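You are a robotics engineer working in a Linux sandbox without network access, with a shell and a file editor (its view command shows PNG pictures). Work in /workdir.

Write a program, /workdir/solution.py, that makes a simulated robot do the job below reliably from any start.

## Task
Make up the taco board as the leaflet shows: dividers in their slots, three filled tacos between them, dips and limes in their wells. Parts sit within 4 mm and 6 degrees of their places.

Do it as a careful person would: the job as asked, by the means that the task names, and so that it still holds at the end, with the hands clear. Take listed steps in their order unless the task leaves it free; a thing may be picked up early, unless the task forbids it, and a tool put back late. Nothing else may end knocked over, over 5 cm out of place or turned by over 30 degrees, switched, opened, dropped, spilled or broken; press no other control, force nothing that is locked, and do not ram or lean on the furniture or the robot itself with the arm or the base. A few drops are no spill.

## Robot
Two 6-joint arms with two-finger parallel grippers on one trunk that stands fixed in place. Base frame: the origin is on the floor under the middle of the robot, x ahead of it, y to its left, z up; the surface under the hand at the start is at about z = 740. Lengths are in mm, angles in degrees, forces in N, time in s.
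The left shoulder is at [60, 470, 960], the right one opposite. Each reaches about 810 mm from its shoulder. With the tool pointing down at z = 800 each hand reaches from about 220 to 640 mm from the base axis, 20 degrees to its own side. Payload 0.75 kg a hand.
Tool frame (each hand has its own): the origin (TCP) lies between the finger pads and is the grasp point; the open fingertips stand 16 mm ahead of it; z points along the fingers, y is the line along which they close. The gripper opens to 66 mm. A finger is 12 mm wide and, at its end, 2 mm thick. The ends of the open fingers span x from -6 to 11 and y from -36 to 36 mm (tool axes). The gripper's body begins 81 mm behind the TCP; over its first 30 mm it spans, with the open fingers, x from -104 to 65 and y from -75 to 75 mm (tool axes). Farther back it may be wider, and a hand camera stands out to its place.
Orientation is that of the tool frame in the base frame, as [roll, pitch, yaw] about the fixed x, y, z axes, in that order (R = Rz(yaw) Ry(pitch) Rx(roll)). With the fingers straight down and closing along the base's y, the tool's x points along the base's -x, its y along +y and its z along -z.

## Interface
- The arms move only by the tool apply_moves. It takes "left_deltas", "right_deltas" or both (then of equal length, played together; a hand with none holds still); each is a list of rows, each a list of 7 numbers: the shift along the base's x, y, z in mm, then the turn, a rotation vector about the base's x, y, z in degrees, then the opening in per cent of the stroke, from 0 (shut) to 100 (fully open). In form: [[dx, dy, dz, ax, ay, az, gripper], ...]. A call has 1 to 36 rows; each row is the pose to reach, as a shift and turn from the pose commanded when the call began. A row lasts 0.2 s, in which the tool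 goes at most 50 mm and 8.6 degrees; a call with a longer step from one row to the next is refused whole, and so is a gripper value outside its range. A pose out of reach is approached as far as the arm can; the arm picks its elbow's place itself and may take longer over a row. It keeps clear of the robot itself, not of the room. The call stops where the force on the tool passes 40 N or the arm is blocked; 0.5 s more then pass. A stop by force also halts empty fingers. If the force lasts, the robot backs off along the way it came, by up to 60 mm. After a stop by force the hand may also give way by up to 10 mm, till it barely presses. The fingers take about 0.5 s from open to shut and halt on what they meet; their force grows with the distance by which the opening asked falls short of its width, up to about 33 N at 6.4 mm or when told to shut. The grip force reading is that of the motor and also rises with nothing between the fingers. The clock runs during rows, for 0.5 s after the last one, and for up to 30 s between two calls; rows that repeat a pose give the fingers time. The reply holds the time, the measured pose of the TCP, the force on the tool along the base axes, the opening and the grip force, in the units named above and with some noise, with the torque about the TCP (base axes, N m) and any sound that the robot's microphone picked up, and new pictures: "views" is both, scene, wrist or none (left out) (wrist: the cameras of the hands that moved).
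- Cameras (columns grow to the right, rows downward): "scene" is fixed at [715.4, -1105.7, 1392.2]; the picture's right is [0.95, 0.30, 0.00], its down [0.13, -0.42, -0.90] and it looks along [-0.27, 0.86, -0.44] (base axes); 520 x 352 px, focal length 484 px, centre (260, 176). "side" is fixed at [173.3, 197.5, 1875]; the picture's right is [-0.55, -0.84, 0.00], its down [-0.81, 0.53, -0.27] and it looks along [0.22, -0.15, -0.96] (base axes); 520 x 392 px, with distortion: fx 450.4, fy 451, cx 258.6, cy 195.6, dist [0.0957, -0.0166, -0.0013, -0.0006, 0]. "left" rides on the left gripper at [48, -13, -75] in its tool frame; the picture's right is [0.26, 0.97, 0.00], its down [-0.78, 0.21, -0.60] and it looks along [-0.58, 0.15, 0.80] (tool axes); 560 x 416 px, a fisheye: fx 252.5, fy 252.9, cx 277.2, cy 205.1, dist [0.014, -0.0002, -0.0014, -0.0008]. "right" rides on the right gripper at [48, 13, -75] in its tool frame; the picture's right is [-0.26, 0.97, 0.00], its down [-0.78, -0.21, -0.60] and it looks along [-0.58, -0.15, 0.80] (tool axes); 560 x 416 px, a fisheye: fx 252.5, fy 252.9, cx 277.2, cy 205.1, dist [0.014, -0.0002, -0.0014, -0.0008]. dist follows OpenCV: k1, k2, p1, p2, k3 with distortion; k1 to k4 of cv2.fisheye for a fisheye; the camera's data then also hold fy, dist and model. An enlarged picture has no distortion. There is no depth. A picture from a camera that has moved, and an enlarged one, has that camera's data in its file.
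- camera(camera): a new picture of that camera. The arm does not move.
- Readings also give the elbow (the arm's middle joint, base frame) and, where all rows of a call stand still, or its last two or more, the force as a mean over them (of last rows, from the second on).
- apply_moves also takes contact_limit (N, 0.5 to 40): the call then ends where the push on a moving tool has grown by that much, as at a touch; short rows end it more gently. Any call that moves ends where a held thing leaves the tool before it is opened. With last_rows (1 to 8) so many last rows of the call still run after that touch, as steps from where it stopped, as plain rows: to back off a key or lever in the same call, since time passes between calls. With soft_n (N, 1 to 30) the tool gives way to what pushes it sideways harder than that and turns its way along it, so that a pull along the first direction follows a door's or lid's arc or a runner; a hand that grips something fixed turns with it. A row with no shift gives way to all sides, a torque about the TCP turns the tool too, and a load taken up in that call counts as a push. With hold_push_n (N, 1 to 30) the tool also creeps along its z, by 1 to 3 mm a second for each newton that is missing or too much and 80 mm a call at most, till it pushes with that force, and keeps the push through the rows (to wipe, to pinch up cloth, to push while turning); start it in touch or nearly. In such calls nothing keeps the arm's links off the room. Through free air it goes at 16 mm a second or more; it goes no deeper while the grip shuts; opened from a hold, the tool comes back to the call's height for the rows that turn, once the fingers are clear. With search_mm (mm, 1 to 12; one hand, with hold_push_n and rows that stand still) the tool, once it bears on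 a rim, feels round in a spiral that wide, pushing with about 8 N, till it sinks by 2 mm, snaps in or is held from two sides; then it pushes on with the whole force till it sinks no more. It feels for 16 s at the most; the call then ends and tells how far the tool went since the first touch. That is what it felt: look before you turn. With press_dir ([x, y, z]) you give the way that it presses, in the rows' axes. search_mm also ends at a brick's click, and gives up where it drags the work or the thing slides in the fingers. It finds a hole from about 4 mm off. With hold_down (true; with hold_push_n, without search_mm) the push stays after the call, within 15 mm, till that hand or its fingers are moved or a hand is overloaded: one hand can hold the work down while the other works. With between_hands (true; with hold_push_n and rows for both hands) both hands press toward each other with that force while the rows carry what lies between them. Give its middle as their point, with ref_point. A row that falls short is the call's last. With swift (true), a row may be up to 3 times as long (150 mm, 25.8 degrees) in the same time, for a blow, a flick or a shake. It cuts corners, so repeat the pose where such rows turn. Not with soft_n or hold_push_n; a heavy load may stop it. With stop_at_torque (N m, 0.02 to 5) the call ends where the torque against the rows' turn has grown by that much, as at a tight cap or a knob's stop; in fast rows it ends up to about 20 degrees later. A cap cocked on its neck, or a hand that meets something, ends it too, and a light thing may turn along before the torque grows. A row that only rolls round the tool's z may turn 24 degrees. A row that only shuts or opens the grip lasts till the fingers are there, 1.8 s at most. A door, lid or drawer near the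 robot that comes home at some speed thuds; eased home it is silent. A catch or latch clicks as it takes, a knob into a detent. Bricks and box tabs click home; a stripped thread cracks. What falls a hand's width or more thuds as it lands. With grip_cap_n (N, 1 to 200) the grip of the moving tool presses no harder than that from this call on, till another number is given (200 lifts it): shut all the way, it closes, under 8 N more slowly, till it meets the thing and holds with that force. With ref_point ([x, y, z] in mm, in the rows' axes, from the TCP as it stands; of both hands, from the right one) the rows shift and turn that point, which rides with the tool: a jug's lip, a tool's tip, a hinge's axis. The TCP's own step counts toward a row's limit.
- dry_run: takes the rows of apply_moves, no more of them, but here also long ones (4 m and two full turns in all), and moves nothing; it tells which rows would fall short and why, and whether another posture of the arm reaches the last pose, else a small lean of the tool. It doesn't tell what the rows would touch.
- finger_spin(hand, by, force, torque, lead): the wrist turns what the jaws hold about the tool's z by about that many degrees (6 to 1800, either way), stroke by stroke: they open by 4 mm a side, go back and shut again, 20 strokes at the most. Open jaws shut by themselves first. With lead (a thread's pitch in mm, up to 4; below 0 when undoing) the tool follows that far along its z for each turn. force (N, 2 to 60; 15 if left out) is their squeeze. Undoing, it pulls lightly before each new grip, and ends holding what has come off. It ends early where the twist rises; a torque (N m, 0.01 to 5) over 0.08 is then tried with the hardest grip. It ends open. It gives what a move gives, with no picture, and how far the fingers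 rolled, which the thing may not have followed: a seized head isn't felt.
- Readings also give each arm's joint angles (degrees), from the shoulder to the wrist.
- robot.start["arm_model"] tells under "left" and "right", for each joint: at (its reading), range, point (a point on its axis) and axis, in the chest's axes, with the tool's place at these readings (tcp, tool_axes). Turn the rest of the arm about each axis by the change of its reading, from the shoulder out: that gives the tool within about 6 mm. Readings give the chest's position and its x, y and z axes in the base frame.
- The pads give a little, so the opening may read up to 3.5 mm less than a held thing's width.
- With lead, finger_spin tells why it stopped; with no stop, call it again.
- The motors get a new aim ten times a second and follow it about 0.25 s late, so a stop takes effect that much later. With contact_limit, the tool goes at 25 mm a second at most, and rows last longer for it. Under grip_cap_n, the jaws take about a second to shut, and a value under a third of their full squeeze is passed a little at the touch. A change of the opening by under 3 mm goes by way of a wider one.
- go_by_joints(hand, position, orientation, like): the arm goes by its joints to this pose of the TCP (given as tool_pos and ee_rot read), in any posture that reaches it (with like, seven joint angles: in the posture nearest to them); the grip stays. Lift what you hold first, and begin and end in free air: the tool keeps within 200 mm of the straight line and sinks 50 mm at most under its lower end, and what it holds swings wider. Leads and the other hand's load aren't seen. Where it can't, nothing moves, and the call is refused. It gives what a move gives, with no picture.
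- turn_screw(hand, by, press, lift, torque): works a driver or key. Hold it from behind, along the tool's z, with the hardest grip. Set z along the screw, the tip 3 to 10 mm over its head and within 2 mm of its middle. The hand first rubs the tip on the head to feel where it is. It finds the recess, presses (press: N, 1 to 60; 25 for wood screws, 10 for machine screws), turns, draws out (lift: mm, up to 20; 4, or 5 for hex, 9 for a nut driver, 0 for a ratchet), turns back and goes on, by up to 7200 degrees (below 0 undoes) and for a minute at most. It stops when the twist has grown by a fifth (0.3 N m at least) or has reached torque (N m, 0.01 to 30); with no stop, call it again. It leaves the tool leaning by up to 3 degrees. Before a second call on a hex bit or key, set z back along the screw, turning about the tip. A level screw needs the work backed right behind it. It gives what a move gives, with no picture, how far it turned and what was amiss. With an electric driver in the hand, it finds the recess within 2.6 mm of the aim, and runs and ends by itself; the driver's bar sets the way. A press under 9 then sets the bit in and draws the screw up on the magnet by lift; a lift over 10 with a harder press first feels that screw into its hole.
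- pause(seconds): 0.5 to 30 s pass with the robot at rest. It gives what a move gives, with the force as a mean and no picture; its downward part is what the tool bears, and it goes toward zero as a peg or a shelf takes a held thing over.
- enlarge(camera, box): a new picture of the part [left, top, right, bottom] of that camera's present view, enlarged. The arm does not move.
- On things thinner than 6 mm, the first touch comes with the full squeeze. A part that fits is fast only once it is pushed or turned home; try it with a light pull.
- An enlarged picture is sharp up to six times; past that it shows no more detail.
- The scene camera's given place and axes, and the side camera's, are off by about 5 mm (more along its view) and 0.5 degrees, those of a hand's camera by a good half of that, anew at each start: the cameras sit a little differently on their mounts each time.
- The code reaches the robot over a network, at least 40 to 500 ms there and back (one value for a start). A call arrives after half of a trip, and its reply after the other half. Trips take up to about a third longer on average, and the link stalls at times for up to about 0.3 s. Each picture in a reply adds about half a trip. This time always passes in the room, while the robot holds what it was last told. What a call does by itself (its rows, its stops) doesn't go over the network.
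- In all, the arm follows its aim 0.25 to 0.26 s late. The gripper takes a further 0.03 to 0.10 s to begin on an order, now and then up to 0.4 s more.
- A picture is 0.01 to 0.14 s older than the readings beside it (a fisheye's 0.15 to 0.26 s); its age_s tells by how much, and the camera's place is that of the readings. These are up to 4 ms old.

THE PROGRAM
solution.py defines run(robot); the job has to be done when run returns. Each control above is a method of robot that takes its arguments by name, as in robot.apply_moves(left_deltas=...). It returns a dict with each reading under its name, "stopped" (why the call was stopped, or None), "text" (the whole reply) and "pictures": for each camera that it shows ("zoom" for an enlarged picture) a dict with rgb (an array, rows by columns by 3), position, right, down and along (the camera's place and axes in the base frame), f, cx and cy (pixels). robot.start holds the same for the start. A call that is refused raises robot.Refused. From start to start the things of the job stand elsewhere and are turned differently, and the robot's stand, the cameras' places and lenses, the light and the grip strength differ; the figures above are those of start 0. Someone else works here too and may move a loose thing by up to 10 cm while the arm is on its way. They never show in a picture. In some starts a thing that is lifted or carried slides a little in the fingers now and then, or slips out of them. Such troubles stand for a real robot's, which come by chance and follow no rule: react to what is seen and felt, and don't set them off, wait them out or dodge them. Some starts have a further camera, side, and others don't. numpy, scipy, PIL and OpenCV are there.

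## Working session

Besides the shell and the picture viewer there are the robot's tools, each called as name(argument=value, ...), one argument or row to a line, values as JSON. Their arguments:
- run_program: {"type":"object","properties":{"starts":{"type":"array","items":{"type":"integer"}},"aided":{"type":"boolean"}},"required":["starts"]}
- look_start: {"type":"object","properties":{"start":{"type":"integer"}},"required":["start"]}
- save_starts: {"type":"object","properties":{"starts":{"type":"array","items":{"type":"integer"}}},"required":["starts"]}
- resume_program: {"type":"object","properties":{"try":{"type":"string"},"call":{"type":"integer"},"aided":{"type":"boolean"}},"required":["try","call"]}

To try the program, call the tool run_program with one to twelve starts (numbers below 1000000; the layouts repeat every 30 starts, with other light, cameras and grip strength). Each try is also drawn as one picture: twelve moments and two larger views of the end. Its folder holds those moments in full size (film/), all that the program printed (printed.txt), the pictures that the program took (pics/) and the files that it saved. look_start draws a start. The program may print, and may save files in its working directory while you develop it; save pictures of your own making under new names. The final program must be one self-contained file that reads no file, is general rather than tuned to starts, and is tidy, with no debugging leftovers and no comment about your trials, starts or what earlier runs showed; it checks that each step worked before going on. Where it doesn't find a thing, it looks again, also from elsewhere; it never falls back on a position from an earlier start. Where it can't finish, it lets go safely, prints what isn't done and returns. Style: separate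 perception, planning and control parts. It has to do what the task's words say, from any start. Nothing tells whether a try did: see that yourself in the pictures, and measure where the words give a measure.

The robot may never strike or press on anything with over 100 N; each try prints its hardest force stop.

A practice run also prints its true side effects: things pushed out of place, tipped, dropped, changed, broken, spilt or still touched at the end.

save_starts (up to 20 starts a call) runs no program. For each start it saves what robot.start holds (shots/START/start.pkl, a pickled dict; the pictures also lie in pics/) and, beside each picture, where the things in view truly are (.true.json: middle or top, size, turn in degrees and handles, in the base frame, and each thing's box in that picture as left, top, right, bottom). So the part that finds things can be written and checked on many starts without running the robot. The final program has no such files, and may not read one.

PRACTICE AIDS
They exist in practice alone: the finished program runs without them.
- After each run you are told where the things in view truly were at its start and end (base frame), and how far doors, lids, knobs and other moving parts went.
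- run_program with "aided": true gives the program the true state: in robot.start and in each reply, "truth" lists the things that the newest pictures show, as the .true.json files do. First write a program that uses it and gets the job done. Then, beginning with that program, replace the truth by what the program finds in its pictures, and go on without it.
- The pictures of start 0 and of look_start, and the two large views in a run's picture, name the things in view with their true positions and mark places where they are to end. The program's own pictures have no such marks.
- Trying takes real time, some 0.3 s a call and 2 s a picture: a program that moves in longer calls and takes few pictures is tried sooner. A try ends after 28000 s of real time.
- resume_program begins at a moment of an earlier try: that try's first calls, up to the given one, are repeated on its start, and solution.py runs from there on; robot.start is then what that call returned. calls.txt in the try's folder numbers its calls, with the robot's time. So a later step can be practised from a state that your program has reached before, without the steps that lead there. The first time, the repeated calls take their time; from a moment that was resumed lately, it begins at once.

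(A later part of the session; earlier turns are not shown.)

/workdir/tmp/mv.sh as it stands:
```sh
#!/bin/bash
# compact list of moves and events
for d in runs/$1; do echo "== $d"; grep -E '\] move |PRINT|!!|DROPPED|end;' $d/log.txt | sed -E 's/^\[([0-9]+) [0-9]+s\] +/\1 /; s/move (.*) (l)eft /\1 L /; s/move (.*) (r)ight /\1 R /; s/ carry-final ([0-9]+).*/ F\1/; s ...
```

```bash
cd /workdir; cat src/g_job.py
```

```text
# =============================================================================
# The job
# =============================================================================

class Job:
    """Finds the things, fills the places in the leaflet's order, and mends what goes wrong."""

    MOVES_PER_PLACE, SURVEYS_PER_PLACE, REWORKS_PER_PLACE = 16, 3, 3
    CLOSE_VIEWS = [(0, 60, 1220, 30), (22, 130, 1120, 110), (0, 230, 1090, 20), (-12, 130, 1120, -70), (0, 0, 1120, -110)]
    LOOKS_OVER = [(-10, 70, 1180, -30), (0, 20, 1180, 25), (10, 90, 1200, 90)]
    SURVEY = {"left": [(290, 60, 30), (620, 130, 25), (520, 330, 15), (540, 560, -10), (330, 600, -20), (310, 330, 20)],
              "right": [(290, -80, 30), (500, -150, 25), (720, -230, 15), (520, -400, 5), (320, -400, 10)]}

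    def __init__(self, robot):
        self.scene = Scene(leaflet_steps())
        self.arms = [ArmModel(side, robot.start) for side in ("right", "left")]
        self.planner = Planner(self.arms, self.scene)
        self.hands = {arm: Hand(robot, arm, self.scene) for arm in self.arms}
        self.abroad = list(self.arms)
        self.reworks, self.shifted = Counter(), None
        self.survey_angles = itertools.cycle((0, -14, 12))

    def park(self, but=None):
        for arm in list(self.abroad):
            if arm is not but:
                self.hands[arm].travel(shift(330, 470 * arm.sign, 960), look=False)
                self.abroad.remove(arm)

    def use(self, arm):
        """This arm's hand, with the other arm out of its way."""
        self.park(but=arm)
        self.abroad = [arm]
        return self.hands[arm]

    def survey(self):
        aside = next(self.survey_angles)
        return [self.use(arm).travel(vantage(arm, np.array([x, y, TABLE]), aside, spin=spin))
                for arm in self.arms for x, y, spin in self.SURVEY[arm.side]]

    def nearest_arm(self, point):
        return min(self.arms, key=lambda arm: norm(point - arm.shoulder) - 100 * (arm in self.abroad))

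    def look_over(self, point):
        arm = self.nearest_arm(point)
        return [self.use(arm).travel(vantage(arm, point, *how)) for how in self.LOOKS_OVER]

    def get_bearings(self):
        """Calibrate the arms on the board and find the things; False if the board can't be made out."""
        for _ in range(3):
            views = self.survey()
            for guess in likely_poses(BOARD, views, 1):
                close = [self.use(arm).travel(vantage(arm, origin(guess) + [0, 0, BOARD_TOP], *how))
                         for arm in self.arms[::-1] for how in self.CLOSE_VIEWS]
                board = calibrate(self.arms, close)
                if board is not None:
                    note("calibrated", origin(board), heading(board))  #DEV
                    for view in views + close:
                        view.refresh()
                    self.scene.set_board(board)
                    self.scene.take_stock(views + close, 0.6)
                    if self.scene.unaccounted():
                        self.scene.recover(self.survey(), 0.55, fallen=True)
                    return True
        return False

    def seek(self, point, last_view):
        """Look for a lost part over where it was last, then all over the table, and see what it has hit."""
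        views = [last_view] + self.look_over(np.append(point[:2], TABLE))
        self.scene.forget_moved(point, views)
        self.scene.recover(views, 0.66, fallen=True)
        if self.scene.unaccounted():
            self.take_stock()
        if any(norm(part.middle[:2] - point[:2]) < 120 for part in self.scene.placed.values()):
            self.review()

    def take_stock(self):
        views = self.survey()
        self.scene.take_stock(views, 0.9)
        self.scene.recover(views, 0.62, fallen=True)

    def advance(self, move, place):
        """Make one move toward filling a place; after a setback, find out how things stand."""
        hand, part, start, scene = self.use(move.arm), move.part, move.part.pose, self.scene
        elusive, self.shifted = self.shifted is part, None
        note_move(move)  #DEV
        try:
            hand.perform(move, place)
        except Setback as setback:
            print(f"Looking again: {setback}.")
            if isinstance(setback, BoardAstray):
                scene.find_board(self.look_over(scene.board.middle))
            if not isinstance(setback, Shifted):
                part.failures.append(start @ move.grasp)
            elif elusive:
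                scene.loose.remove(part)
            else:
                self.shifted = part
            if part not in scene.loose:
                way = origin(part.pose) - origin(start)
                self.seek(origin(part.pose) - unit(way) * min(norm(way) / 2, 60), hand.view)

    def fill(self, place):
        """Work on a place till a part sits in it, or an earlier one has to be set right first.

        Each near miss widens the play a little, toward what the task allows.
        """
        scene, surveys = self.scene, 0
        play = 3.3 if place.sunk else 2.4 if place.kind in FILLINGS else 3.0 if scene.layers(place) else 2.2
        for _ in range(self.MOVES_PER_PLACE):
            save_state(self)  #DEV
            move = self.planner.next_move(place)
            try:
                if move:
                    self.advance(move, place)
                elif surveys < self.SURVEYS_PER_PLACE:
                    print(f"Looking again: no {place.kind.name} is in sight and in reach.")
                    surveys, play = surveys + 1, LAST_PLAY
                    self.take_stock()
                else:
                    return
            except Setback as setback:
                print(f"Starting over: {setback}.")
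            if place not in scene.due() or not scene.shell_sits(place, 5.0) and self.may_rework(scene.shell_at(place)):
                return
            for part in scene.loose:
                if part.kind is place.kind and norm(scene.error(part, place)[:2]) < 15: note("  RESULT", part.kind.name, scene.error(part, place), *[scene.error(layer, own) for own, layer in scene.layers(place).items()])  #DEV
                if scene.sits(part, place, play) and (play == LAST_PLAY or scene.layers_sit(place, max(play, 3.1))):
                    scene.accept(part, place)
                    return
                if scene.sits(part, place, 20):
                    play = min(play + 0.3, LAST_PLAY)

    def may_rework(self, place):
        return self.reworks[place] < self.REWORKS_PER_PLACE

    def rework(self, place):
        print(f"Looking again: a {place.kind.name} is no longer in its place.")
        self.reworks[place] += 1
        self.scene.reopen(place)

    def make_up(self):
        """Fill the open places step by step; False if a step can't be completed."""
        scene, failed = self.scene, []
        while due := scene.due():
            place = next((place for place in due if place not in failed), None)
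            if place is None:
                return False
            self.fill(place)
            if not scene.shell_sits(place, 3.1) and self.may_rework(scene.shell_at(place)):
                self.rework(scene.shell_at(place))
            elif place in scene.due():
                failed.append(place)
        return True

    def review(self):
        """Look over the board, and closely at any part that seems amiss; False if one is."""
        scene = self.scene
        views = self.look_over(scene.board.middle)
        for place, part in list(scene.placed.items()):
            if part.kind in (MEAT, CHEESE):
                continue
            if not any(scene.confirm(place, view) for view in best_views(views, part.kind, part.pose, scene.things(part), 2)):
                arm = self.nearest_arm(part.middle)
                close = self.use(arm).travel(vantage(arm, part.middle, 0, 20, 1110))
                if not scene.confirm(place, close) and self.may_rework(place):
                    self.rework(place)
            note("  REVIEW", part.kind.name, scene.error(part, place))  #DEV
        return len(scene.placed) == len(scene.places)

    def run(self):
        try:
            if self.get_bearings():
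                while self.make_up() and not self.review():
                    pass
        except (Setback, ArithmeticError, LookupError, ValueError, StopIteration) as trouble:
            print(f"Giving up: {trouble}.")
            import traceback; note(traceback.format_exc())  #DEV
        with suppress(Setback):
            self.park()
        scene = self.scene
        undone = [place.kind.name for place in scene.places
                  if place not in scene.placed or not scene.sits(scene.placed[place], place, TOLERANCE)]
        print("Not in place: " + ", ".join(undone) + "." if undone else "The taco board is made up.")


def run(robot):
    Job(robot).run()
```

```bash
cd /workdir; cat src/d_scene.py
```

```text
def sight_board(view, guesses, others=()):
    """The board in a view whose camera may be far from where it is thought to be, or None."""
    for guess in guesses:
        for span in (0.0, 20.0):
            start = search([view], BOARD, guess, others, [span, span, 0, 0, 0, span / 3.5])
            match = fit(view, BOARD, start, others, [20, 20, 10, 3, 3, 5], reaches=(10, 8, 6, 4, 3, 2, 2))
            if match.support > 0.41 and match.share > 0.25:
                return match
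    return None


def board_guesses(views):
    for pose in likely_poses(BOARD, views, 2):
        yield from (pose, pose @ turn(Z, 180))


def adjust(arms, sightings, board):
    """Find the arms' errors and the level board's pose that explain all sightings of the board."""
    count = len(ERROR_SPREAD)
    groups = []
    for index, arm in enumerate(arms):
        own = [(view.joints, seen, weight) for view, (seen, weight) in sightings.items() if view.arm is arm]
        if own:
            groups.append((arm, slice(index * count, (index + 1) * count), *map(np.array, zip(*own))))

    def board_at(values):
        return board @ shift(*100 * values[-3:-1]) @ turn(Z, 30 * values[-1])

    def misfits(values):
        parts = [values]
        for arm, own, joints, seen, weights in groups:
            steps = step_between(board_at(values), arm.camera(joints, values[own] * ERROR_SPREAD) @ seen)
            parts.append((weights @ steps[..., None]).ravel())
        return np.concatenate(parts)

    values = np.concatenate([arm.errors / ERROR_SPREAD for arm in arms] + [np.zeros(3)])
    for loss in ("linear", "soft_l1"):
        values = least_squares(misfits, values, loss=loss, f_scale=2.0, ftol=1e-3).x
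    for arm, own, *_ in groups:
        arm.errors = values[own] * ERROR_SPREAD
    return board_at(values)


def calibrate(arms, views):
    """Calibrate the arms and their cameras' colours on the board; returns its pose, or None if the views disagree."""
    board, sightings = None, {}
    for view in views + views:
        if view in sightings:
            continue
        view.refresh()
        match = sight_board(view, itertools.chain([] if board is None else [board], board_guesses([view])))
        if match:
            doubt = 2 * inv(match.information + 1e-3 * np.eye(6)) + np.diag([0.3, 0.3, 0.3, 0.15, 0.15, 0.1]) ** 2
            sightings[view] = inv(view.camera) @ match.pose, inv(np.linalg.cholesky(doubt))
            board = adjust(arms, sightings, level(match.pose, TABLE) if board is None else board)
    for view in views:
        view.refresh()
    strays = [norm(origin(view.camera @ seen) - origin(board)) for view, (seen, _) in sightings.items()]
    note("calibration", np.array(strays))  #DEV
    if min(sum(view.arm is arm for view in sightings) for arm in arms) < 4 or max(strays) > 5:
        for arm in arms:
            arm.errors = np.zeros(len(ERROR_SPREAD))
        return None
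    top = apply(board, grid(np.arange(-100, 101, 10), np.arange(-150, 151, 10), [BOARD_TOP]))
    for arm in arms:
        colours = [sample(view.rgb, view.project(top))[view.shows(top)] for view in sightings if view.arm is arm]
        gains = BOARD_COLOUR / np.median(np.vstack(colours), 0)
        arm.balance = gains / gains.mean()
    return board


def best_views(views, kind, pose, others, most):
    """The views that show most of a thing at this pose, nearest and steepest first."""
    corners = apply(pose, kind.shape.points[::5])

    def merit(view):
        sight = view.eye - origin(pose)
        return view.shows(corners, others).mean() ** 3 * unit(sight)[Z] ** 2 * 300 / norm(sight)

    merits = {view: merit(view) for view in views}
    ranked = sorted(views, key=merits.get, reverse=True)[:most]
    return [view for view in ranked if merits[view] > max(0.02, 0.25 * merits[ranked[0]])]


def home_in(view, kind, pose, others, height_spread):
    """Fit a standing thing, searching on from each result till it stays."""
    reach, spin = max(8.0, kind.shape.radius / 4), 1.0 if kind.period else 1e-3
    for _ in range(5):
        start = search([view], kind, pose, others, [reach, 7, 0, 0, 0, 7 * bool(kind.period)])
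        match = fit(view, kind, start, others, [8, 8, height_spread, 0.1, 0.1, 7 * spin], pose, (5.0, 3.5, 2.5, 2.0))
        if abs(step_between(pose, match.pose)[[X, Y, 5]]).max() < 3.5:
            break
        pose = at_height(match.pose, origin(pose)[Z])
    return match


def gauge(view, kind, pose, others):
    """Fit a standing thing at any height, as an arm knows its own only to some millimetres."""
    start = search([view], kind, pose, others, [4, 4, 8, 0, 0, 0])
    return fit(view, kind, start, others, [8, 8, 4, 0.1, 0.1, 7 if kind.period else 1e-2], pose, (4.0, 2.5, 2.0, 2.0))


def rated(kind, pose, views, others):
    """How well the views, on average, show the thing at about this pose."""
    matches = [fit(view, kind, pose, others, [2, 2, 1.5, 0.3, 0.3, 1.5 if kind.period else 1e-3]) for view in views]
    means = np.mean([(match.share, match.support, match.colour, match.inside) for match in matches], 0)
    return Match(pose, sum(match.information for match in matches), *means)


def examine(kind, pose, views, others):
    """Fit a standing thing in the best view, and rate it by that view and the next best."""
    views = best_views(views, kind, pose, others, 3)
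    return rated(kind, home_in(views[0], kind, pose, others, 1.5).pose, views, others) if views else Match(pose)


def triangulate(kind, pose, views, others):
    """Fit a part that may lie tilted and at any height, in several views at once."""
    for span in (14, 10, 6):
        pose = search(views, kind, pose, others, [span, span, span, 0, 0, 0])
        pose = search(views, kind, pose, others, [0, 0, 0, span, span, span * bool(kind.period)])
    for _ in range(4):
        matches = [fit(view, kind, pose, others, [6, 6, 6, 8, 6, 6], reaches=(4.0, 2.5)) for view in views]
        pull = sum(match.information @ step_between(pose, match.pose) for match in matches)
        pose = nudged(pose, np.linalg.solve(sum(match.information for match in matches) + 0.01 * np.eye(6), pull))
    return rated(kind, pose, views, others) if tilt(pose) < 52 else Match(pose)


def examine_fallen(kind, pose, views, others):
    """Fit a part near a standing pose, as it may have come to lean on something."""
    views, middle = best_views(views, kind, pose, (), 3), shift(z=kind.shape.size[Z] / 2)
    if len(views) < 2:
        return Match(pose)
    return max((triangulate(kind, shift(z=rise) @ pose @ middle @ turn(X, roll) @ inv(middle), views, others)
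                for rise, roll in ((8, 0), (42, 0), (8, -33), (8, 33))), key=lambda match: match.quality)


def overlap(first, second):
    """The share of the smaller thing's footprint that lies within the other's."""
    outlines = [apply(thing.pose, prism(thing.kind.shape.footprint, 0))[:, :2].astype(np.float32)
                for thing in (first, second)]
    return cv2.intersectConvexConvex(*outlines)[0] / min(map(cv2.contourArea, outlines))


def oddness(part, things):
    """How much it tells against a sighting that the part would be toppled, sunk into a tray or the board, or afloat."""
    pose, points = part.pose[None], part.kind.shape.points
    sunk = -clearance(pose, points * [1, 1, 0.4], [thing for thing in things if thing.kind in FLOORS])[0]
    return 0.06 * (part.kind in TOPPLED) + 0.008 * max(sunk - 4, 0) + 0.03 * max(clearance(pose, points, things)[0] - 5, 0)


def sightings_of(kind, count, views, known, fallen):
    """Parts of a kind that the views may show, each with its quality."""
    twins = [thing for thing in known if thing.kind.upright is kind.upright]
    poses = [pose for pose in likely_poses(kind, views, 2 * (count + len(twins)) + 7, known)
             if all(overlap(Thing(kind, pose), twin) < 0.5 for twin in twins)]
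    for (rank, pose), flip in itertools.product(enumerate(poses), kind.flips):
        flat = examine(kind, pose @ turn(Z, flip), views, known)
        yield flat.credit, Thing(kind, grounded(flat.pose, known))
        if fallen and (rank < 2 or flat.quality > 0.55):
            match = examine_fallen(kind, flat.pose, views, known)
            lying = grounded(match.pose, known)
            note("  fallen", kind.name, origin(match.pose), tilt(match.pose), match.support, match.colour, "flat", flat.quality)  #DEV
            if tilt(match.pose) < (10 if kind.period else 20) and -12 < origin(match.pose)[Z] - origin(lying)[Z] < 6:
                yield match.credit - 0.04, Thing(kind, lying)
            else:
                yield match.credit - 0.07, Thing(kind, match.pose)


def detect(wanted, views, known, least, fallen=False):
    """Parts beside the known things, or fallen on to them, best first, of each kind as many as are wanted at most."""
    kinds = set(wanted) | {kind for kind in TOPPLED if fallen and kind.upright in wanted}
    sightings = [(quality - (oddness(part, known) if fallen else 0), part) for kind in kinds
                 for quality, part in sightings_of(kind, wanted.count(kind), views, known, fallen)]
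    found, wanted = [], list(wanted)
    for quality, part in sorted(sightings, key=lambda sighting: -sighting[0]):
        rivals = [other for other in known + found
                  if other.kind not in FLOORS and (not fallen or part.kind.colours[0] in other.kind.colours)]
        if part.kind.upright in wanted and quality > least and all(overlap(part, other) < 0.2 + 0.2 * fallen for other in rivals):
            wanted.remove(part.kind.upright)
            found.append(part)
            note("found", part.kind.name, origin(part.pose), heading(part.pose), tilt(part.pose), quality)  #DEV
    return found


def frame_scores(kind, frame, poses, views, margin):
    """How clearly an edge runs, and the kind's colour ends, along a four-sided frame at each pose."""
    sides = np.roll(frame, -1, 0) - frame
    outline = (frame + sides * np.linspace(0.12, 0.88, 5 if margin > 10 else 12)[:, None, None]).reshape(-1, 3)
    inward = np.resize(unit(np.roll(sides, -1, 0)), outline.shape) * margin
    total, weight = 0.0, 0.05
    for view in views:
        material = view.material(kind.colours)
        inner, outer = (view.project(apply(poses, outline + side * inward)) for side in (1, -1))
        trust = sample(view.free, inner) * sample(view.free, outer) * norm(inner - outer, axis=2) ** 2 / margin ** 2
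        score = sample(material, inner) - sample(material, outer)
        if margin < 10:
            score += np.tanh(3 * norm(sample(view.tones, inner) - sample(view.tones, outer), axis=2))
        total, weight = total + trust * score, weight + trust
    return (total / weight).mean(1)


def find_frames(kind, frame, yaws, count, views):
    """Large things that show a four-sided frame, such as a rim, by a search from coarse to fine."""
    x, y, yaw = grid(np.arange(280, 900, 25), np.arange(-700, 850, 25), yaws).T
    poses = shift(x, y, TABLE) @ turn(Z, yaw)
    scores = frame_scores(kind, frame, poses, views, 22.0)
    things = []
    while len(things) < count and scores.max() > 0.25:
        pose = poses[scores.argmax()]
        scores[norm(origin(poses) - origin(pose), axis=1) < 1.5 * kind.shape.radius] = 0
        for span, margin in ((30, 12.0), (14, 6.0), (6, 3.5)):
            x, y, yaw = grid(*[np.linspace(-span, span, 7)] * 3).T
            near = pose @ shift(x, y) @ turn(Z, yaw / 3)
            pose = near[frame_scores(kind, frame, near, views, margin).argmax()]
        things.append(Thing(kind, pose))
    return things


# How much nearer each kind looks than it is, as light colours spread into dark ones.
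LOOMING = {SHELL: -1.0, MEAT: 1.8, CHEESE: 1.8, TOMATO: 0.5, AVOCADO: 0.5, LIME: -1.0, SALSA: 1.2, CREAM: 1.2}

ROBOT_BODY = [Thing(BEAM, shift(z=TABLE))] + [Thing(ARM_FOOT, shift(60.0, y, TABLE)) for y in (470.0, -470.0)]


def find_furniture(views):
    bins = find_frames(BINS, BIN_RIM, (0,), 2, views)
    walls = [Thing(WALL, shift(0, origin(row.pose)[Y] + 100, TABLE)) for row in bins if origin(row.pose)[Y] > 0]
    return (find_frames(TRAY, prism(rectangle(*TRAY.shape.size[:2]), TRAY.shape.size[Z]), (0, 90), 2, views)
            + find_frames(LEAFLET, SHEET, (-12, 0, 12), 1, views) + bins + walls + ROBOT_BODY)


class Scene:
    """What is known to stand on the table, kept up to date from the views."""

    def __init__(self, steps):
        self.steps, self.places = steps, [place for step in steps for place in step]
        self.board = self.board_home = None
        self.furniture, self.loose, self.placed = list(ROBOT_BODY), [], {}
        self.bare, self.failures = np.zeros((0, 3)), defaultdict(list)

    def things(self, *without):
        return [thing for thing in [self.board, *self.furniture, *self.loose, *self.placed.values()]
                if thing and thing not in without]

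    def due(self):
        """The open places of the first step that isn't complete."""
        return next(filter(None, ([place for place in step if place not in self.placed] for step in self.steps)), [])

    def shell_at(self, place):
        """The place of the shell that holds a filling's place, or None."""
        return next((other for other in self.placed if other.kind is SHELL and place.kind in FILLINGS
                     and origin(other.pose)[Y] == origin(place.pose)[Y]), None)

    def layers(self, place):
        """The places and parts of the fillings that lie in the same taco as this place."""
        return {other: part for other, part in self.placed.items()
                if other.kind in FILLINGS and np.array_equal(origin(other.pose)[:2], origin(place.pose)[:2])}

    def contents(self, shell):
        """The fillings that lie in a shell, in their places or not."""
        return [part for part in self.things() if part.kind in FILLINGS and part.top < shell.top and overlap(part, shell) > 0.7]

    def goal(self, place):
        """The pose for a place; a filling goes half the way with its shell."""
        shell = self.shell_at(place)
        x, y, _, yaw = self.error(self.placed[shell], shell) / 2 if shell else np.zeros(4)
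        return self.board.pose @ place.pose @ shift(x, y) @ turn(Z, yaw)

    def accept(self, part, place):
        self.loose.remove(part)
        self.placed[place] = part

    def reopen(self, place):
        self.loose.append(self.placed.pop(place))

    def unaccounted(self):
        """The kinds of the parts that are still needed but whose poses aren't known."""
        needed = Counter(place.kind for place in self.places if place not in self.placed)
        return list((needed - Counter(part.kind.upright for part in self.loose)).elements())

    def error(self, part, place):
        """The step from a place to a part, less any turn that leaves the part the same."""
        step, period = step_between(self.goal(place), part.pose), part.kind.period
        return np.append(step[:3], wrap(heading(part.pose) - heading(self.goal(place)), period) if period else 0)

    def sits(self, part, place, play):
        x, y, z, yaw = self.error(part, place)
        return part.kind is place.kind and np.hypot(x, y) < play and abs(z) < 3 and abs(yaw) < 2 + play

    def shell_sits(self, place, play):
        shell = self.shell_at(place)
        return not shell or self.sits(self.placed[shell], shell, play)

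    def layers_sit(self, place, play):
        return all(self.sits(layer, own, play) for own, layer in self.layers(place).items())

    def set_board(self, pose):
        self.board, self.board_home = Thing(BOARD, pose), pose

    def take_stock(self, views, least):
        """Find the furniture and the loose parts anew, all but those that nearly sit in a place."""
        self.furniture = find_furniture(views)
        self.loose = [part for part in self.loose if any(self.sits(part, place, 8) for place in self.places)]
        self.recover(views, least)
        self.bare = bare_table(views, [thing for thing in self.things() if thing.kind in FLOORS] + self.loose)

    def recover(self, views, least, fallen=False):
        """Find missing parts: fillings that lie where they belong, then anything that stands on the table."""
        for place in self.due():
            if place.kind in self.unaccounted() and self.shell_at(place):
                match = examine(place.kind, self.goal(place), views, self.things())
                part = Thing(place.kind, level(match.pose, origin(self.goal(place))[Z]))
                if match.support + 0.7 * match.inside > 0.7 and all(overlap(part, other) < 0.2 for other in self.loose):
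                    self.loose.append(part)
        self.loose += detect(self.unaccounted(), views, self.things(), least, fallen)
        for part in self.loose:
            part.failures = self.failures[part.kind]

    def locate(self, part, view, held=()):
        """Bring a standing part's pose up to date; False if the view doesn't show it near there."""
        others = self.things(part) + list(held)
        if tilt(part.pose) > 5:
            leaning = triangulate(part.kind, part.pose, [view], others)
            if leaning.share > 0.6 and leaning.support > max(home_in(view, part.kind, part.pose, others, 0.5).support + 0.04, 0.4):
                part.pose = leaning.pose
        match = home_in(view, part.kind, part.pose, others, 0.5)
        if match.quality < 0.7 and self._stands_alone(part, part.pose):
            for x, y in ((0, 18), (0, -18), (25, 0), (-25, 0)):
                rival = home_in(view, part.kind, part.pose @ shift(x, y), others, 0.5)
                if rival.quality > match.quality + 0.1 and self._stands_alone(part, rival.pose):
                    match = rival
        if match.support < 0.36 and (rival := gauge(view, part.kind, match.pose, others)).support > match.support + 0.12:
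            match = rival
        sketch("locate", view, part.kind, part.pose, match, others)  #DEV
        if match.convincing:
            part.pose = at_height(match.pose, origin(part.pose)[Z])
        return match.convincing

    def as_seen(self, part, view):
        """A part's pose for the hand to go by: if it stands alone, at the height that the view shows."""
        if self._stands_alone(part, part.pose):
            match = gauge(view, part.kind, part.pose, self.things(part))
            note("   gauged", step_between(part.pose, match.pose), match.support)  #DEV
            if match.convincing and match.share > 0.5 and norm(origin(match.pose) - origin(part.pose)) < 11:
                return shift(z=-LOOMING.get(part.kind, 0.0)) @ match.pose
        return part.pose

    def _stands_alone(self, part, pose):
        return all(overlap(Thing(part.kind, pose), other) < 0.2
                   for other in [*self.loose, *self.placed.values()] if other is not part)

    def forget_moved(self, point, views):
        """Forget the loose parts near a point that the views don't show as they were."""
        for part in [part for part in self.loose if norm(part.middle[:2] - point[:2]) < 150]:
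            others = self.things(part)
            telling = best_views(views, part.kind, part.pose, others, 3)
            if telling and rated(part.kind, part.pose, telling, others).support < 0.33:
                self.loose.remove(part)

    def track_around(self, part, view):
        """Bring up to date the poses of the loose parts, and of any tray's rim, near a part."""
        for other in self.loose:
            if 0 < norm(other.middle - part.middle) < part.kind.shape.radius + other.kind.shape.radius + 30:
                match = home_in(view, other.kind, other.pose, self.things(other), 1.5)
                sketch("near", view, other.kind, other.pose, match, self.things(other))  #DEV
                if match.share > 0.7 and match.support > 0.4 and self._stands_alone(other, match.pose):
                    other.pose = at_height(match.pose, origin(other.pose)[Z])
        for tray in (thing for thing in self.furniture if thing.kind is TRAY):
            beyond = (abs(origin(inv(tray.pose) @ part.pose)[:2]) - TRAY.shape.size[:2] / 2).max()
            if abs(beyond) < part.kind.shape.radius + 30:
                others = self.things(tray)
                start = search([view], TRAY_RIM, tray.pose, others, [14, 14, 0, 0, 0, 4])
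                match = fit(view, TRAY_RIM, start, others, [8, 8, 0.3, 0.05, 0.05, 3], tray.pose, (6.0, 4.0, 2.5))
                sketch("tray", view, TRAY, tray.pose, match, others)  #DEV
                if match.support > 0.45:
                    tray.pose = level(match.pose, TABLE)

    def check_seat(self, part, view):
        """See whether a part thought to be down in its hole rests on the rim instead, at one side or all round."""
        kind, others = part.kind, self.things(part)
        slope = np.degrees(WELL_DEPTH / kind.shape.size[X])
        perches = [shift(z=WELL_DEPTH)] + [turn(Z, yaw) @ shift(1.5, 0, WELL_DEPTH / 2) @ turn(Y, -slope) @ turn(Z, -yaw)
                                           for yaw in range(0, 360, kind.period or 60)]
        seated, *perched = [fit(view, kind, part.pose @ change, others, [3, 3, 0.5, 0.3, 0.3, 2 if kind.period else 1e-3],
                                reaches=(7.0, 4.0, 2.5, 2.0)) for change in [np.eye(4)] + perches]
        best = max(perched, key=lambda match: match.support)
        note("  seat", seated.support, np.array([match.support for match in perched]) * 100)  #DEV
        if best.support > seated.support + 0.08:
            part.pose = best.pose

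    def locate_held(self, part, view):
        """Bring the pose of a part in the fingers up to date, as it may have slid; a slice is squeezed narrower."""
        kind, spin = part.kind, 1.0 if part.kind.period else 1e-3
        if kind.shape is SLICE:
            kind = replace(kind, shape=Shape(SLICE.corners * [1, min((view.opening + 0.5) / SLICE.size[Y], 1), 1]))
        firm = fit(view, kind, part.pose, [], [2.0, 0.8, 0.5, 0.3, 0.4, 1.0 * spin], reaches=(5.0, 3.5, 2.5, 2.5))
        starts = [search([view], kind, part.pose, [], [8, 0, 6, 0, pitch, 0]) for pitch in (0, 10)]
        slid = max((fit(view, kind, start, [], [6, 1, 6, 0.5, 7, 3 * spin], part.pose, (8.0, 5.0, 3.5, 2.5))
                    for start in starts), key=lambda match: match.support)
        match = slid if slid.support > firm.support + 0.07 else firm
        sketch("held" + ("-slid" if match is slid else ""), view, kind, part.pose, match, [])  #DEV
        if match.support > 0.25:
            part.pose = match.pose
        return match.support > 0.25

    def track_board(self, view, held=()):
        """Bring the pose of the board, and of all that is placed on it, up to date."""
        others = self.things(self.board) + list(held)
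        match = fit(view, BOARD, self.board.pose, others, [1.0, 1.0, 0.6, 0.1, 0.1, 0.25], self.board_home, (5.0, 3.5, 2.5))
        if match.support < 0.36:
            start = search([view], BOARD, self.board.pose, others, [9, 9, 6, 0, 0, 0])
            rival = fit(view, BOARD, start, others, [2.0, 2.0, 1.5, 0.2, 0.2, 0.5], reaches=(5.0, 3.5, 2.5))
            if rival.support > max(match.support + 0.12, 0.36):
                match = rival
        sketch("board", view, BOARD, self.board_home, match, others)  #DEV
        if match.support > 0.26:
            self._move_board(match.pose)
            self.board_home = level(nudged(self.board_home, 0.3 * step_between(self.board_home, match.pose)), TABLE)
        return match.support > 0.26

    def track_place(self, place, view, held=()):
        """Track the board, and for a filling its shell, which may hide the board; False if neither shows."""
        seen = self.track_board(view, held)
        if shell := self.placed.get(self.shell_at(place)):
            before, contents = shell.pose, self.layers(place).values()
            located = self.locate(shell, view, held)
            if norm(origin(shell.pose) - origin(before)) < 6:
                return seen or located
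            for part in contents:
                part.pose = shell.pose @ inv(before) @ part.pose
        return seen

    def track_layers(self, place, view):
        """Track the fillings that lie half hidden under the one of this place."""
        for part in self.layers(place).values():
            others, lengthwise = self.things(part), 0.5 if part.kind is MEAT else 3.0  # the meat's ends hardly show
            start = search([view], part.kind, part.pose, others, [1.5 * lengthwise, 4, 0, 0, 0, 3])
            match = fit(view, part.kind, start, others, [lengthwise, 3, 0.4, 0.1, 0.1, 2], part.pose, (3.5, 2.5, 2.0))
            sketch("layer", view, part.kind, part.pose, match, others)  #DEV
            if match.support > 0.35 and match.share > 0.25:
                part.pose = at_height(match.pose, origin(part.pose)[Z])

    def confirm(self, place, view):
        """Whether the view shows the place's part within the task's bounds."""
        part = self.placed[place]
        return self.track_board(view) and self.locate(part, view) and self.sits(part, place, LAST_PLAY)

    def find_board(self, views):
        """Find the board anew, as it may have been moved."""
        for view in views:
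            match = sight_board(view, itertools.chain([self.board.pose], board_guesses(views)), self.things(self.board))
            if match:
                self.board_home = level(match.pose, TABLE)
                self._move_board(self.board_home)
                return

    def _move_board(self, pose):
        change = pose @ inv(self.board.pose)
        for thing in [self.board, *self.placed.values()]:
            thing.pose = change @ thing.pose
```

```bash
cd /workdir; W=60 tmp/mv.sh '029_*354'; cat tmp/dev.py; cat tmp/lg.sh; cat tmp/sk.py; cat src/z_dev.py
```

```text
== runs/029_start354
27 divider L F0|38 divider L F0|52 divider L F0|68 divider L F1|83 shell L F0|94 shell L F0|104 shell L F1|117 shell L shove-f1|128 meat R c3|140 meat L F2|152 meat R c5|163 meat L F2|174 meat R drag12|182 meat LOST|185 meat R drag9|186 meat SHIFTED|186 no meat |198 no meat |211 no meat |225 Not in place: meat, cheese, cheese, cheese, tomato slice|225 end; wall 1232.34 cpu 108.84|
import sys,pickle,glob,time,os; sys.path.insert(0,'/workdir/tmp')
from mont import mont
for _f in sorted(glob.glob('/workdir/src/[a-y]_*.py')): exec(compile(open(_f).read(),_f,'exec'))
np.set_printoptions(precision=2,suppress=True,linewidth=220)
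NAMES={'taco board':BOARD,'taco divider':DIVIDER,'stand-up shell':SHELL,'taco meat portion':MEAT,'cheese stick':CHEESE,'tomato slice':TOMATO,'avocado slice':AVOCADO}
def true_things(tr): return [Thing(NAMES[t['name']],shift(*t['centre'][:2],t['foot_top_z'][0])@turn(Z,t['yaw']+90)) for t in tr if t['name'] in NAMES]
def draw(view,things,scale=1,crop=None,text=None,others=None,col=(255,0,255)):
    im=cv2.resize(view.rgb[:,:,::-1],None,fx=scale,fy=scale,interpolation=cv2.INTER_CUBIC)
    for t in things:
        c=Contour(view,t.kind,t.pose,[o for o in (things if others is None else others) if o is not t])
        for p,o in zip(c.pixels,c.outline):
            x,y=np.round((p+.5)*scale-.5).astype(int); im[y:y+1+(scale>1.9),x:x+1+(scale>1.9)]=col if o else (255,255,0)
    if crop is not None:
        P,r=crop; c=(view.project(P[None])[0]*scale); im=cv2.getRectSubPix(im,(r,r),(float(round(c[0]))+.5,float(round(c[1]))+.5))
    if text: cv2.putText(im,text,(2,12),0,.42,(0,0,0),3); cv2.putText(im,text,(2,12),0,.42,(255,255,255),1)
    return im
def survey_runs():
    E=pickle.load(open('/workdir/tmp/boot.pkl','rb'))
    for f in sorted(glob.glob('runs/00[89]_*/log.pkl')):
        st,L=pickle.load(open(f,'rb')); arms={s:ArmModel(s,st) for s in('left','right')}
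        for s,a in arms.items(): a.errors=np.delete(E[f,s],[6,7,8])
        yield f[14:16],st,arms,L
def mkviews(arms,L): return [View(arms[l['side']],l['joints'],l['opening'],l['picture']) for l in L]
def cal_runs(only=None):
    C=pickle.load(open('/workdir/tmp/cal2.pkl','rb'))
    for f in sorted(glob.glob('runs/00[89]_*/log.pkl')):
        name=f[14:16]
        if only and name not in only: continue
        st,L=pickle.load(open(f,'rb')); arms={s:ArmModel(s,st) for s in('left','right')}; b,E=C[name]
        for s,a in arms.items(): a.errors,a.balance=E[s]
        T=true_things(st['truth']); M=b@inv(T[0].pose)
        for t in T: t.pose=M@t.pose
        yield name,arms,T,mkviews(arms,L)
def ortho(V,z=750,pitch=1.5):
    xs, ys = np.arange(950,130,-pitch), np.arange(900,-860,-pitch); P=grid(xs,ys,[z]).reshape(len(xs),len(ys),3); tot=0;w=1e-12
    for v in V:
        p=v.project(P); t=sample(v.free,p)*((v.eye[Z]-z)/norm(v.eye-P,axis=2))**20; tot=tot+t[...,None]*sample(v.rgb,p)*v.arm.balance; w=w+t
    return np.clip(tot/w[...,None],0,255).astype(np.uint8)[:,:,::-1].copy(),lambda p:np.round(np.stack([(900-p[...,1])/pitch,(950-p[...,0])/pitch],-1)).astype(np.int32)
class Zoom(View):
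    def __init__(self,p):
        self.p=p; View.__init__(self,None,None,66,dict(p,dist=[0,0,0,0]))
    def refresh(self):
        p=self.p; c=shift(*p['position']); u,_,v=np.linalg.svd(np.transpose([p['right'],p['down'],p['along']])); c[:3,:3]=u@v
        self.camera=c; self.eye=origin(c); self.cells=(self.rgb//6).astype(np.int32)@np.int32([43*43,43,1]); self.free=cv2.erode(np.ones(self.rgb.shape[:2],np.float32),np.ones((7,7)),borderValue=0)
    def project(self,P):
        l=(P-self.eye)@self.camera[:3,:3]; return l[...,:2]/np.maximum(l[...,2:],1)*self.focal+self.centre
    def ground(self,u,v,z):
        d=self.camera[:3,:3]@np.r_[(np.array([u,v])-self.centre)/self.focal,1]; return self.eye+d*(z-self.eye[2])/d[2]
KN={k.name:k for k in(BOARD,TRAY,BINS,WALL,BEAM,ARM_FOOT,LEAFLET,DIVIDER,SHELL,MEAT,CHEESE,TOMATO,AVOCADO,LIME,CREAM,SALSA,*TOPPLED)}
def furn(name): return [Thing(KN[n],p) for n,p in pickle.load(open('/workdir/tmp/furn.pkl','rb'))[name]]
import json
def layout_truth(n):
    R={}
    for f in glob.glob(f'/workdir/shots/{n}/pics/*.true.json'):
        for t in json.load(open(f))['things']: R[t['name'],tuple(t['centre'])]=t
    return list(R.values())
def note(*a): pass
def sketch(*a): pass
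def load_run(r):
    f=open(glob.glob(f'/workdir/runs/{r}*/views.pkl')[0],'rb'); st=pickle.load(f); V={}; S={}
    try:
        while True:
            d=pickle.load(f)
            if d['tag']=='view': V[d['n']]=d
            elif d['tag']=='state': st.setdefault('states',{})[d['n']]=d
            else: S[d['k']]=d
    except (EOFError,pickle.UnpicklingError): pass
    return st,V,S
def sk_view(st,V,s):
    a=ArmModel(s['side'],st if 'mount' not in s else dict(st,pictures={s['side']:dict(position=[0,0,0],right=[1,0,0],down=[0,1,0],along=[0,0,1])})); a.nominal_mount=s.get('mount',a.nominal_mount); a.errors,a.balance=s['errors'],s['balance']; d=V[s['n']]; v=View(a,d['joints'],d['opening'],d['picture']); v.truth=d['truth']
    return v,KN[s['kind']],[Thing(KN[n],p) for n,p in s['others']]
def sk_draw(v,k,pose,oth,text,size=300):
    P=v.project(apply(pose,k.shape.corners)); r=min(max(np.ptp(P,axis=0).max()*1.25,120),416); c=np.clip((P.max(0)+P.min(0))/2,r/2,[560-r/2,416-r/2]); sc=size/r
    im=cv2.warpAffine(v.rgb[:,:,::-1],np.array([[sc,0,size/2-sc*c[0]],[0,sc,size/2-sc*c[1]]]),(size,size),flags=cv2.INTER_CUBIC); C=Contour(v,k,pose,oth)
    for p,o in zip(C.pixels,C.outline):
        x,y=np.round((p-c)*sc+size/2-.5).astype(int)
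        if 0<=x<size and 0<=y<size: im[y:y+2,x:x+2]=(255,0,255) if o else (255,200,0)
    cv2.putText(im,text,(2,12),0,.42,(0,0,0),3); cv2.putText(im,text,(2,12),0,.42,(255,255,255),1); return im

def state_scene(st,n):
    s=st['states'][max(k for k in st['states'] if k<=n)]; arms=[]
    for side in('right','left'):
        a=ArmModel(side,dict(st,pictures={side:dict(position=[0,0,0],right=[1,0,0],down=[0,1,0],along=[0,0,1])})); a.errors,a.balance,a.nominal_mount,_=s['arms'][side]; arms.append(a)
    sc=Scene(leaflet_steps()); T=lambda ts:[Thing(KN[k],p,f) for k,p,f in ts]
    sc.set_board(s['home']); sc.board.pose,sc.bare,sc.furniture,sc.loose=s['board'],s['bare'],T(s['furniture']),T(s['loose']); sc.placed={sc.places[i]:Thing(sc.places[i].kind,p) for i,p in s['placed'].items()}
    return arms,sc
def save_state(j): pass
#!/bin/bash
awk -F'[][ ]' -v a=$2 -v b=$3 '$2>=a && $2<=b' runs/$1/log.txt | grep -v "${X:-found}" | sed -e 's/  */ /g; s/\[ /[/g; s/^\[\([0-9]*\) [0-9]*s\]/\1/; s/-0\. /0 /g; s/0\. /0 /g' | cut -c1-${W:-130}
from dev import *
ims=[]; size=int(os.environ.get('S',300))
for a in sys.argv[1:]:
    if '_' in a: st,V,S=load_run(a); rn=a; continue
    if a[0]=='n': n=min(k for k in V if k>=int(a[1:])); ims.append(cv2.resize(V[n]['picture']['rgb'][:340,110:450,::-1],(size,size),interpolation=cv2.INTER_AREA)); cv2.putText(ims[-1],f'{rn[-3:]}:{n}',(2,size-4),0,.5,(255,255,255),1); continue
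    s=S[int(a)]; v,k,oth=sk_view(st,V,s); ims.append(sk_draw(v,k,s['pose'],oth,f"#{a} {s['tag']} {s['support']:.2f}",size))
mont(ims,'tmp/a.png',min(len(ims),1800//size))


import pickle, time
np.set_printoptions(precision=1, suppress=True, linewidth=200)
_LIMIT = 2200
_OUT = open("log.txt", "w"); _PK = open("views.pkl", "wb"); _S = dict(n=0, t=0, truth=None, k=0)
def note(*a):
    print(f"[{_S['n']} {_S['t']:.0f}s]", *[round(float(x), 2) if isinstance(x, (float, np.floating)) else x for x in a], file=_OUT, flush=True)
_print = print
def print(*a, **k):
    if not k: note("PRINT", *a)
    else: _print(*a, **k)
def note_move(m):
    note("move", m.part.kind.name, m.arm.side, m.manner + ("-final" if m.final else ""), m.cost, m.opening, origin(m.part.pose), origin(m.goal), Rotation.from_matrix(m.grasp[:3, :3]).as_euler("ZXY", True), origin(m.grasp))
def sketch(tag, view, kind, expected, match, others):
    _S["k"] += 1
    note(f"   #{_S['k']}", tag, kind.name, step_between(expected, match.pose), match.support, match.colour, match.share)
    pickle.dump(dict(k=_S["k"], n=view.n, tag=tag, side=view.arm.side, mount=view.arm.nominal_mount, errors=view.arm.errors, balance=view.arm.balance, kind=kind.name,
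                     expected=expected, pose=match.pose, support=match.support, others=[(t.kind.name, t.pose) for t in others]), _PK); _PK.flush()
_read0, _view0, _run0 = Drive._read, View.__init__, run
def _read(self, reply):
    _read0(self, reply); _S["t"] = reply["time"]; _S["truth"] = reply.get("truth")
    if reply["time"] > 0: _S["n"] += 1
    if reply["time"] > _LIMIT: raise RuntimeError("dev time limit")
    heard = [l for l in reply.get("text", "").splitlines() if not l.startswith(("time", "left_", "right_", "left joints", "right joints", "chest", "stops so far"))]
    if reply.get("stopped") or any(w in l for l in heard for w in ("sound", "heard", "short", "felt", "touch", "reach", "slip", "left the")): note("  !!", " / ".join(heard)[:500])
def _view(self, arm, joints, opening, picture):
    _view0(self, arm, joints, opening, picture); self.n = _S["n"]
    pickle.dump(dict(tag="view", n=self.n, side=arm.side, joints=joints, opening=opening, picture=dict(picture), truth=_S["truth"]), _PK)
Drive._read, View.__init__ = _read, _view
def run(robot):
    pickle.dump({k: v for k, v in robot.start.items()}, _PK); t0 = time.time()
    try: _run0(robot)
    except RuntimeError as e: _print("DEV STOP", e)
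    finally: note("end; wall", time.time() - t0, "cpu", time.process_time()); _PK.flush()

_KINDS = {k.name: k for k in list(globals().values()) if isinstance(k, Kind)}
def save_state(job):
    sc = job.scene; T = lambda ts: [(t.kind.name, t.pose, t.failures) for t in ts]
    pickle.dump(dict(tag="state", n=_S["n"], k0=_S["k"], arms={a.side: (a.errors, a.balance, a.nominal_mount, {k: getattr(job.hands[a].drive, k) for k in ("order", "sense", "learnt", "doubt", "grip")}) for a in job.arms},
        board=sc.board.pose, home=sc.board_home, bare=sc.bare, furniture=T(sc.furniture), loose=T(sc.loose), placed={sc.places.index(p): t.pose for p, t in sc.placed.items()}, abroad=[a.side for a in job.abroad]), _PK)
_STATE = None
_bearings0 = Job.get_bearings
def _bearings(job):
    if _STATE is None: return _bearings0(job)
    import base64; s = pickle.loads(base64.b64decode(_STATE)); sc = job.scene; T = lambda ts: [Thing(_KINDS[n], p, f) for n, p, f in ts]
    for a in job.arms:
        a.errors, a.balance, a.nominal_mount, d = s["arms"][a.side]; job.hands[a].drive.__dict__.update(d)
    sc.set_board(s["home"]); sc.board.pose, sc.bare, sc.furniture, sc.loose = s["board"], s["bare"], T(s["furniture"]), T(s["loose"])
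    sc.placed = {sc.places[i]: Thing(sc.places[i].kind, p) for i, p in s["placed"].items()}; job.abroad = [a for a in job.arms if a.side in s["abroad"]]; _S["n"], _S["k"] = s["n"], s["k0"]
    return True
Job.get_bearings = _bearings
_arm0 = ArmModel.__init__
def _arm(self, side, start):
    if _STATE is not None: start = dict(start, pictures={side: dict(position=[0, 0, 0], right=[1, 0, 0], down=[0, 1, 0], along=[0, 0, 1])})
    _arm0(self, side, start)
ArmModel.__init__ = _arm

_STEPS = range(6);
Scene.due = lambda self: next(filter(None, ([p for p in self.steps[i] if p not in self.placed] for i in _STEPS)), [])
_DROP = {}; _rng = np.random.default_rng()
_send0, _carry0 = Drive._send, Hand.carry
def _carry(self, goal):
    self.drive._drop = _rng.random() < _DROP.get(self.load.kind.name, 0)
    _carry0(self, goal)
def _send(self, aims, look=False, **o):
    if not getattr(self, "_drop", False): return _send0(self, aims, look, **o)
    self._drop = False; k = int(_rng.uniform(0.4, 0.85) * len(aims)); aims = [np.append(a[:6], self.opening + 9 if i >= k else a[6]) for i, a in enumerate(aims[:k + 4])]
    _send0(self, aims); self.lost_hold = True; note("  DROPPED", origin(self.pose))
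Drive._send, Hand.carry = _send, _carry
```

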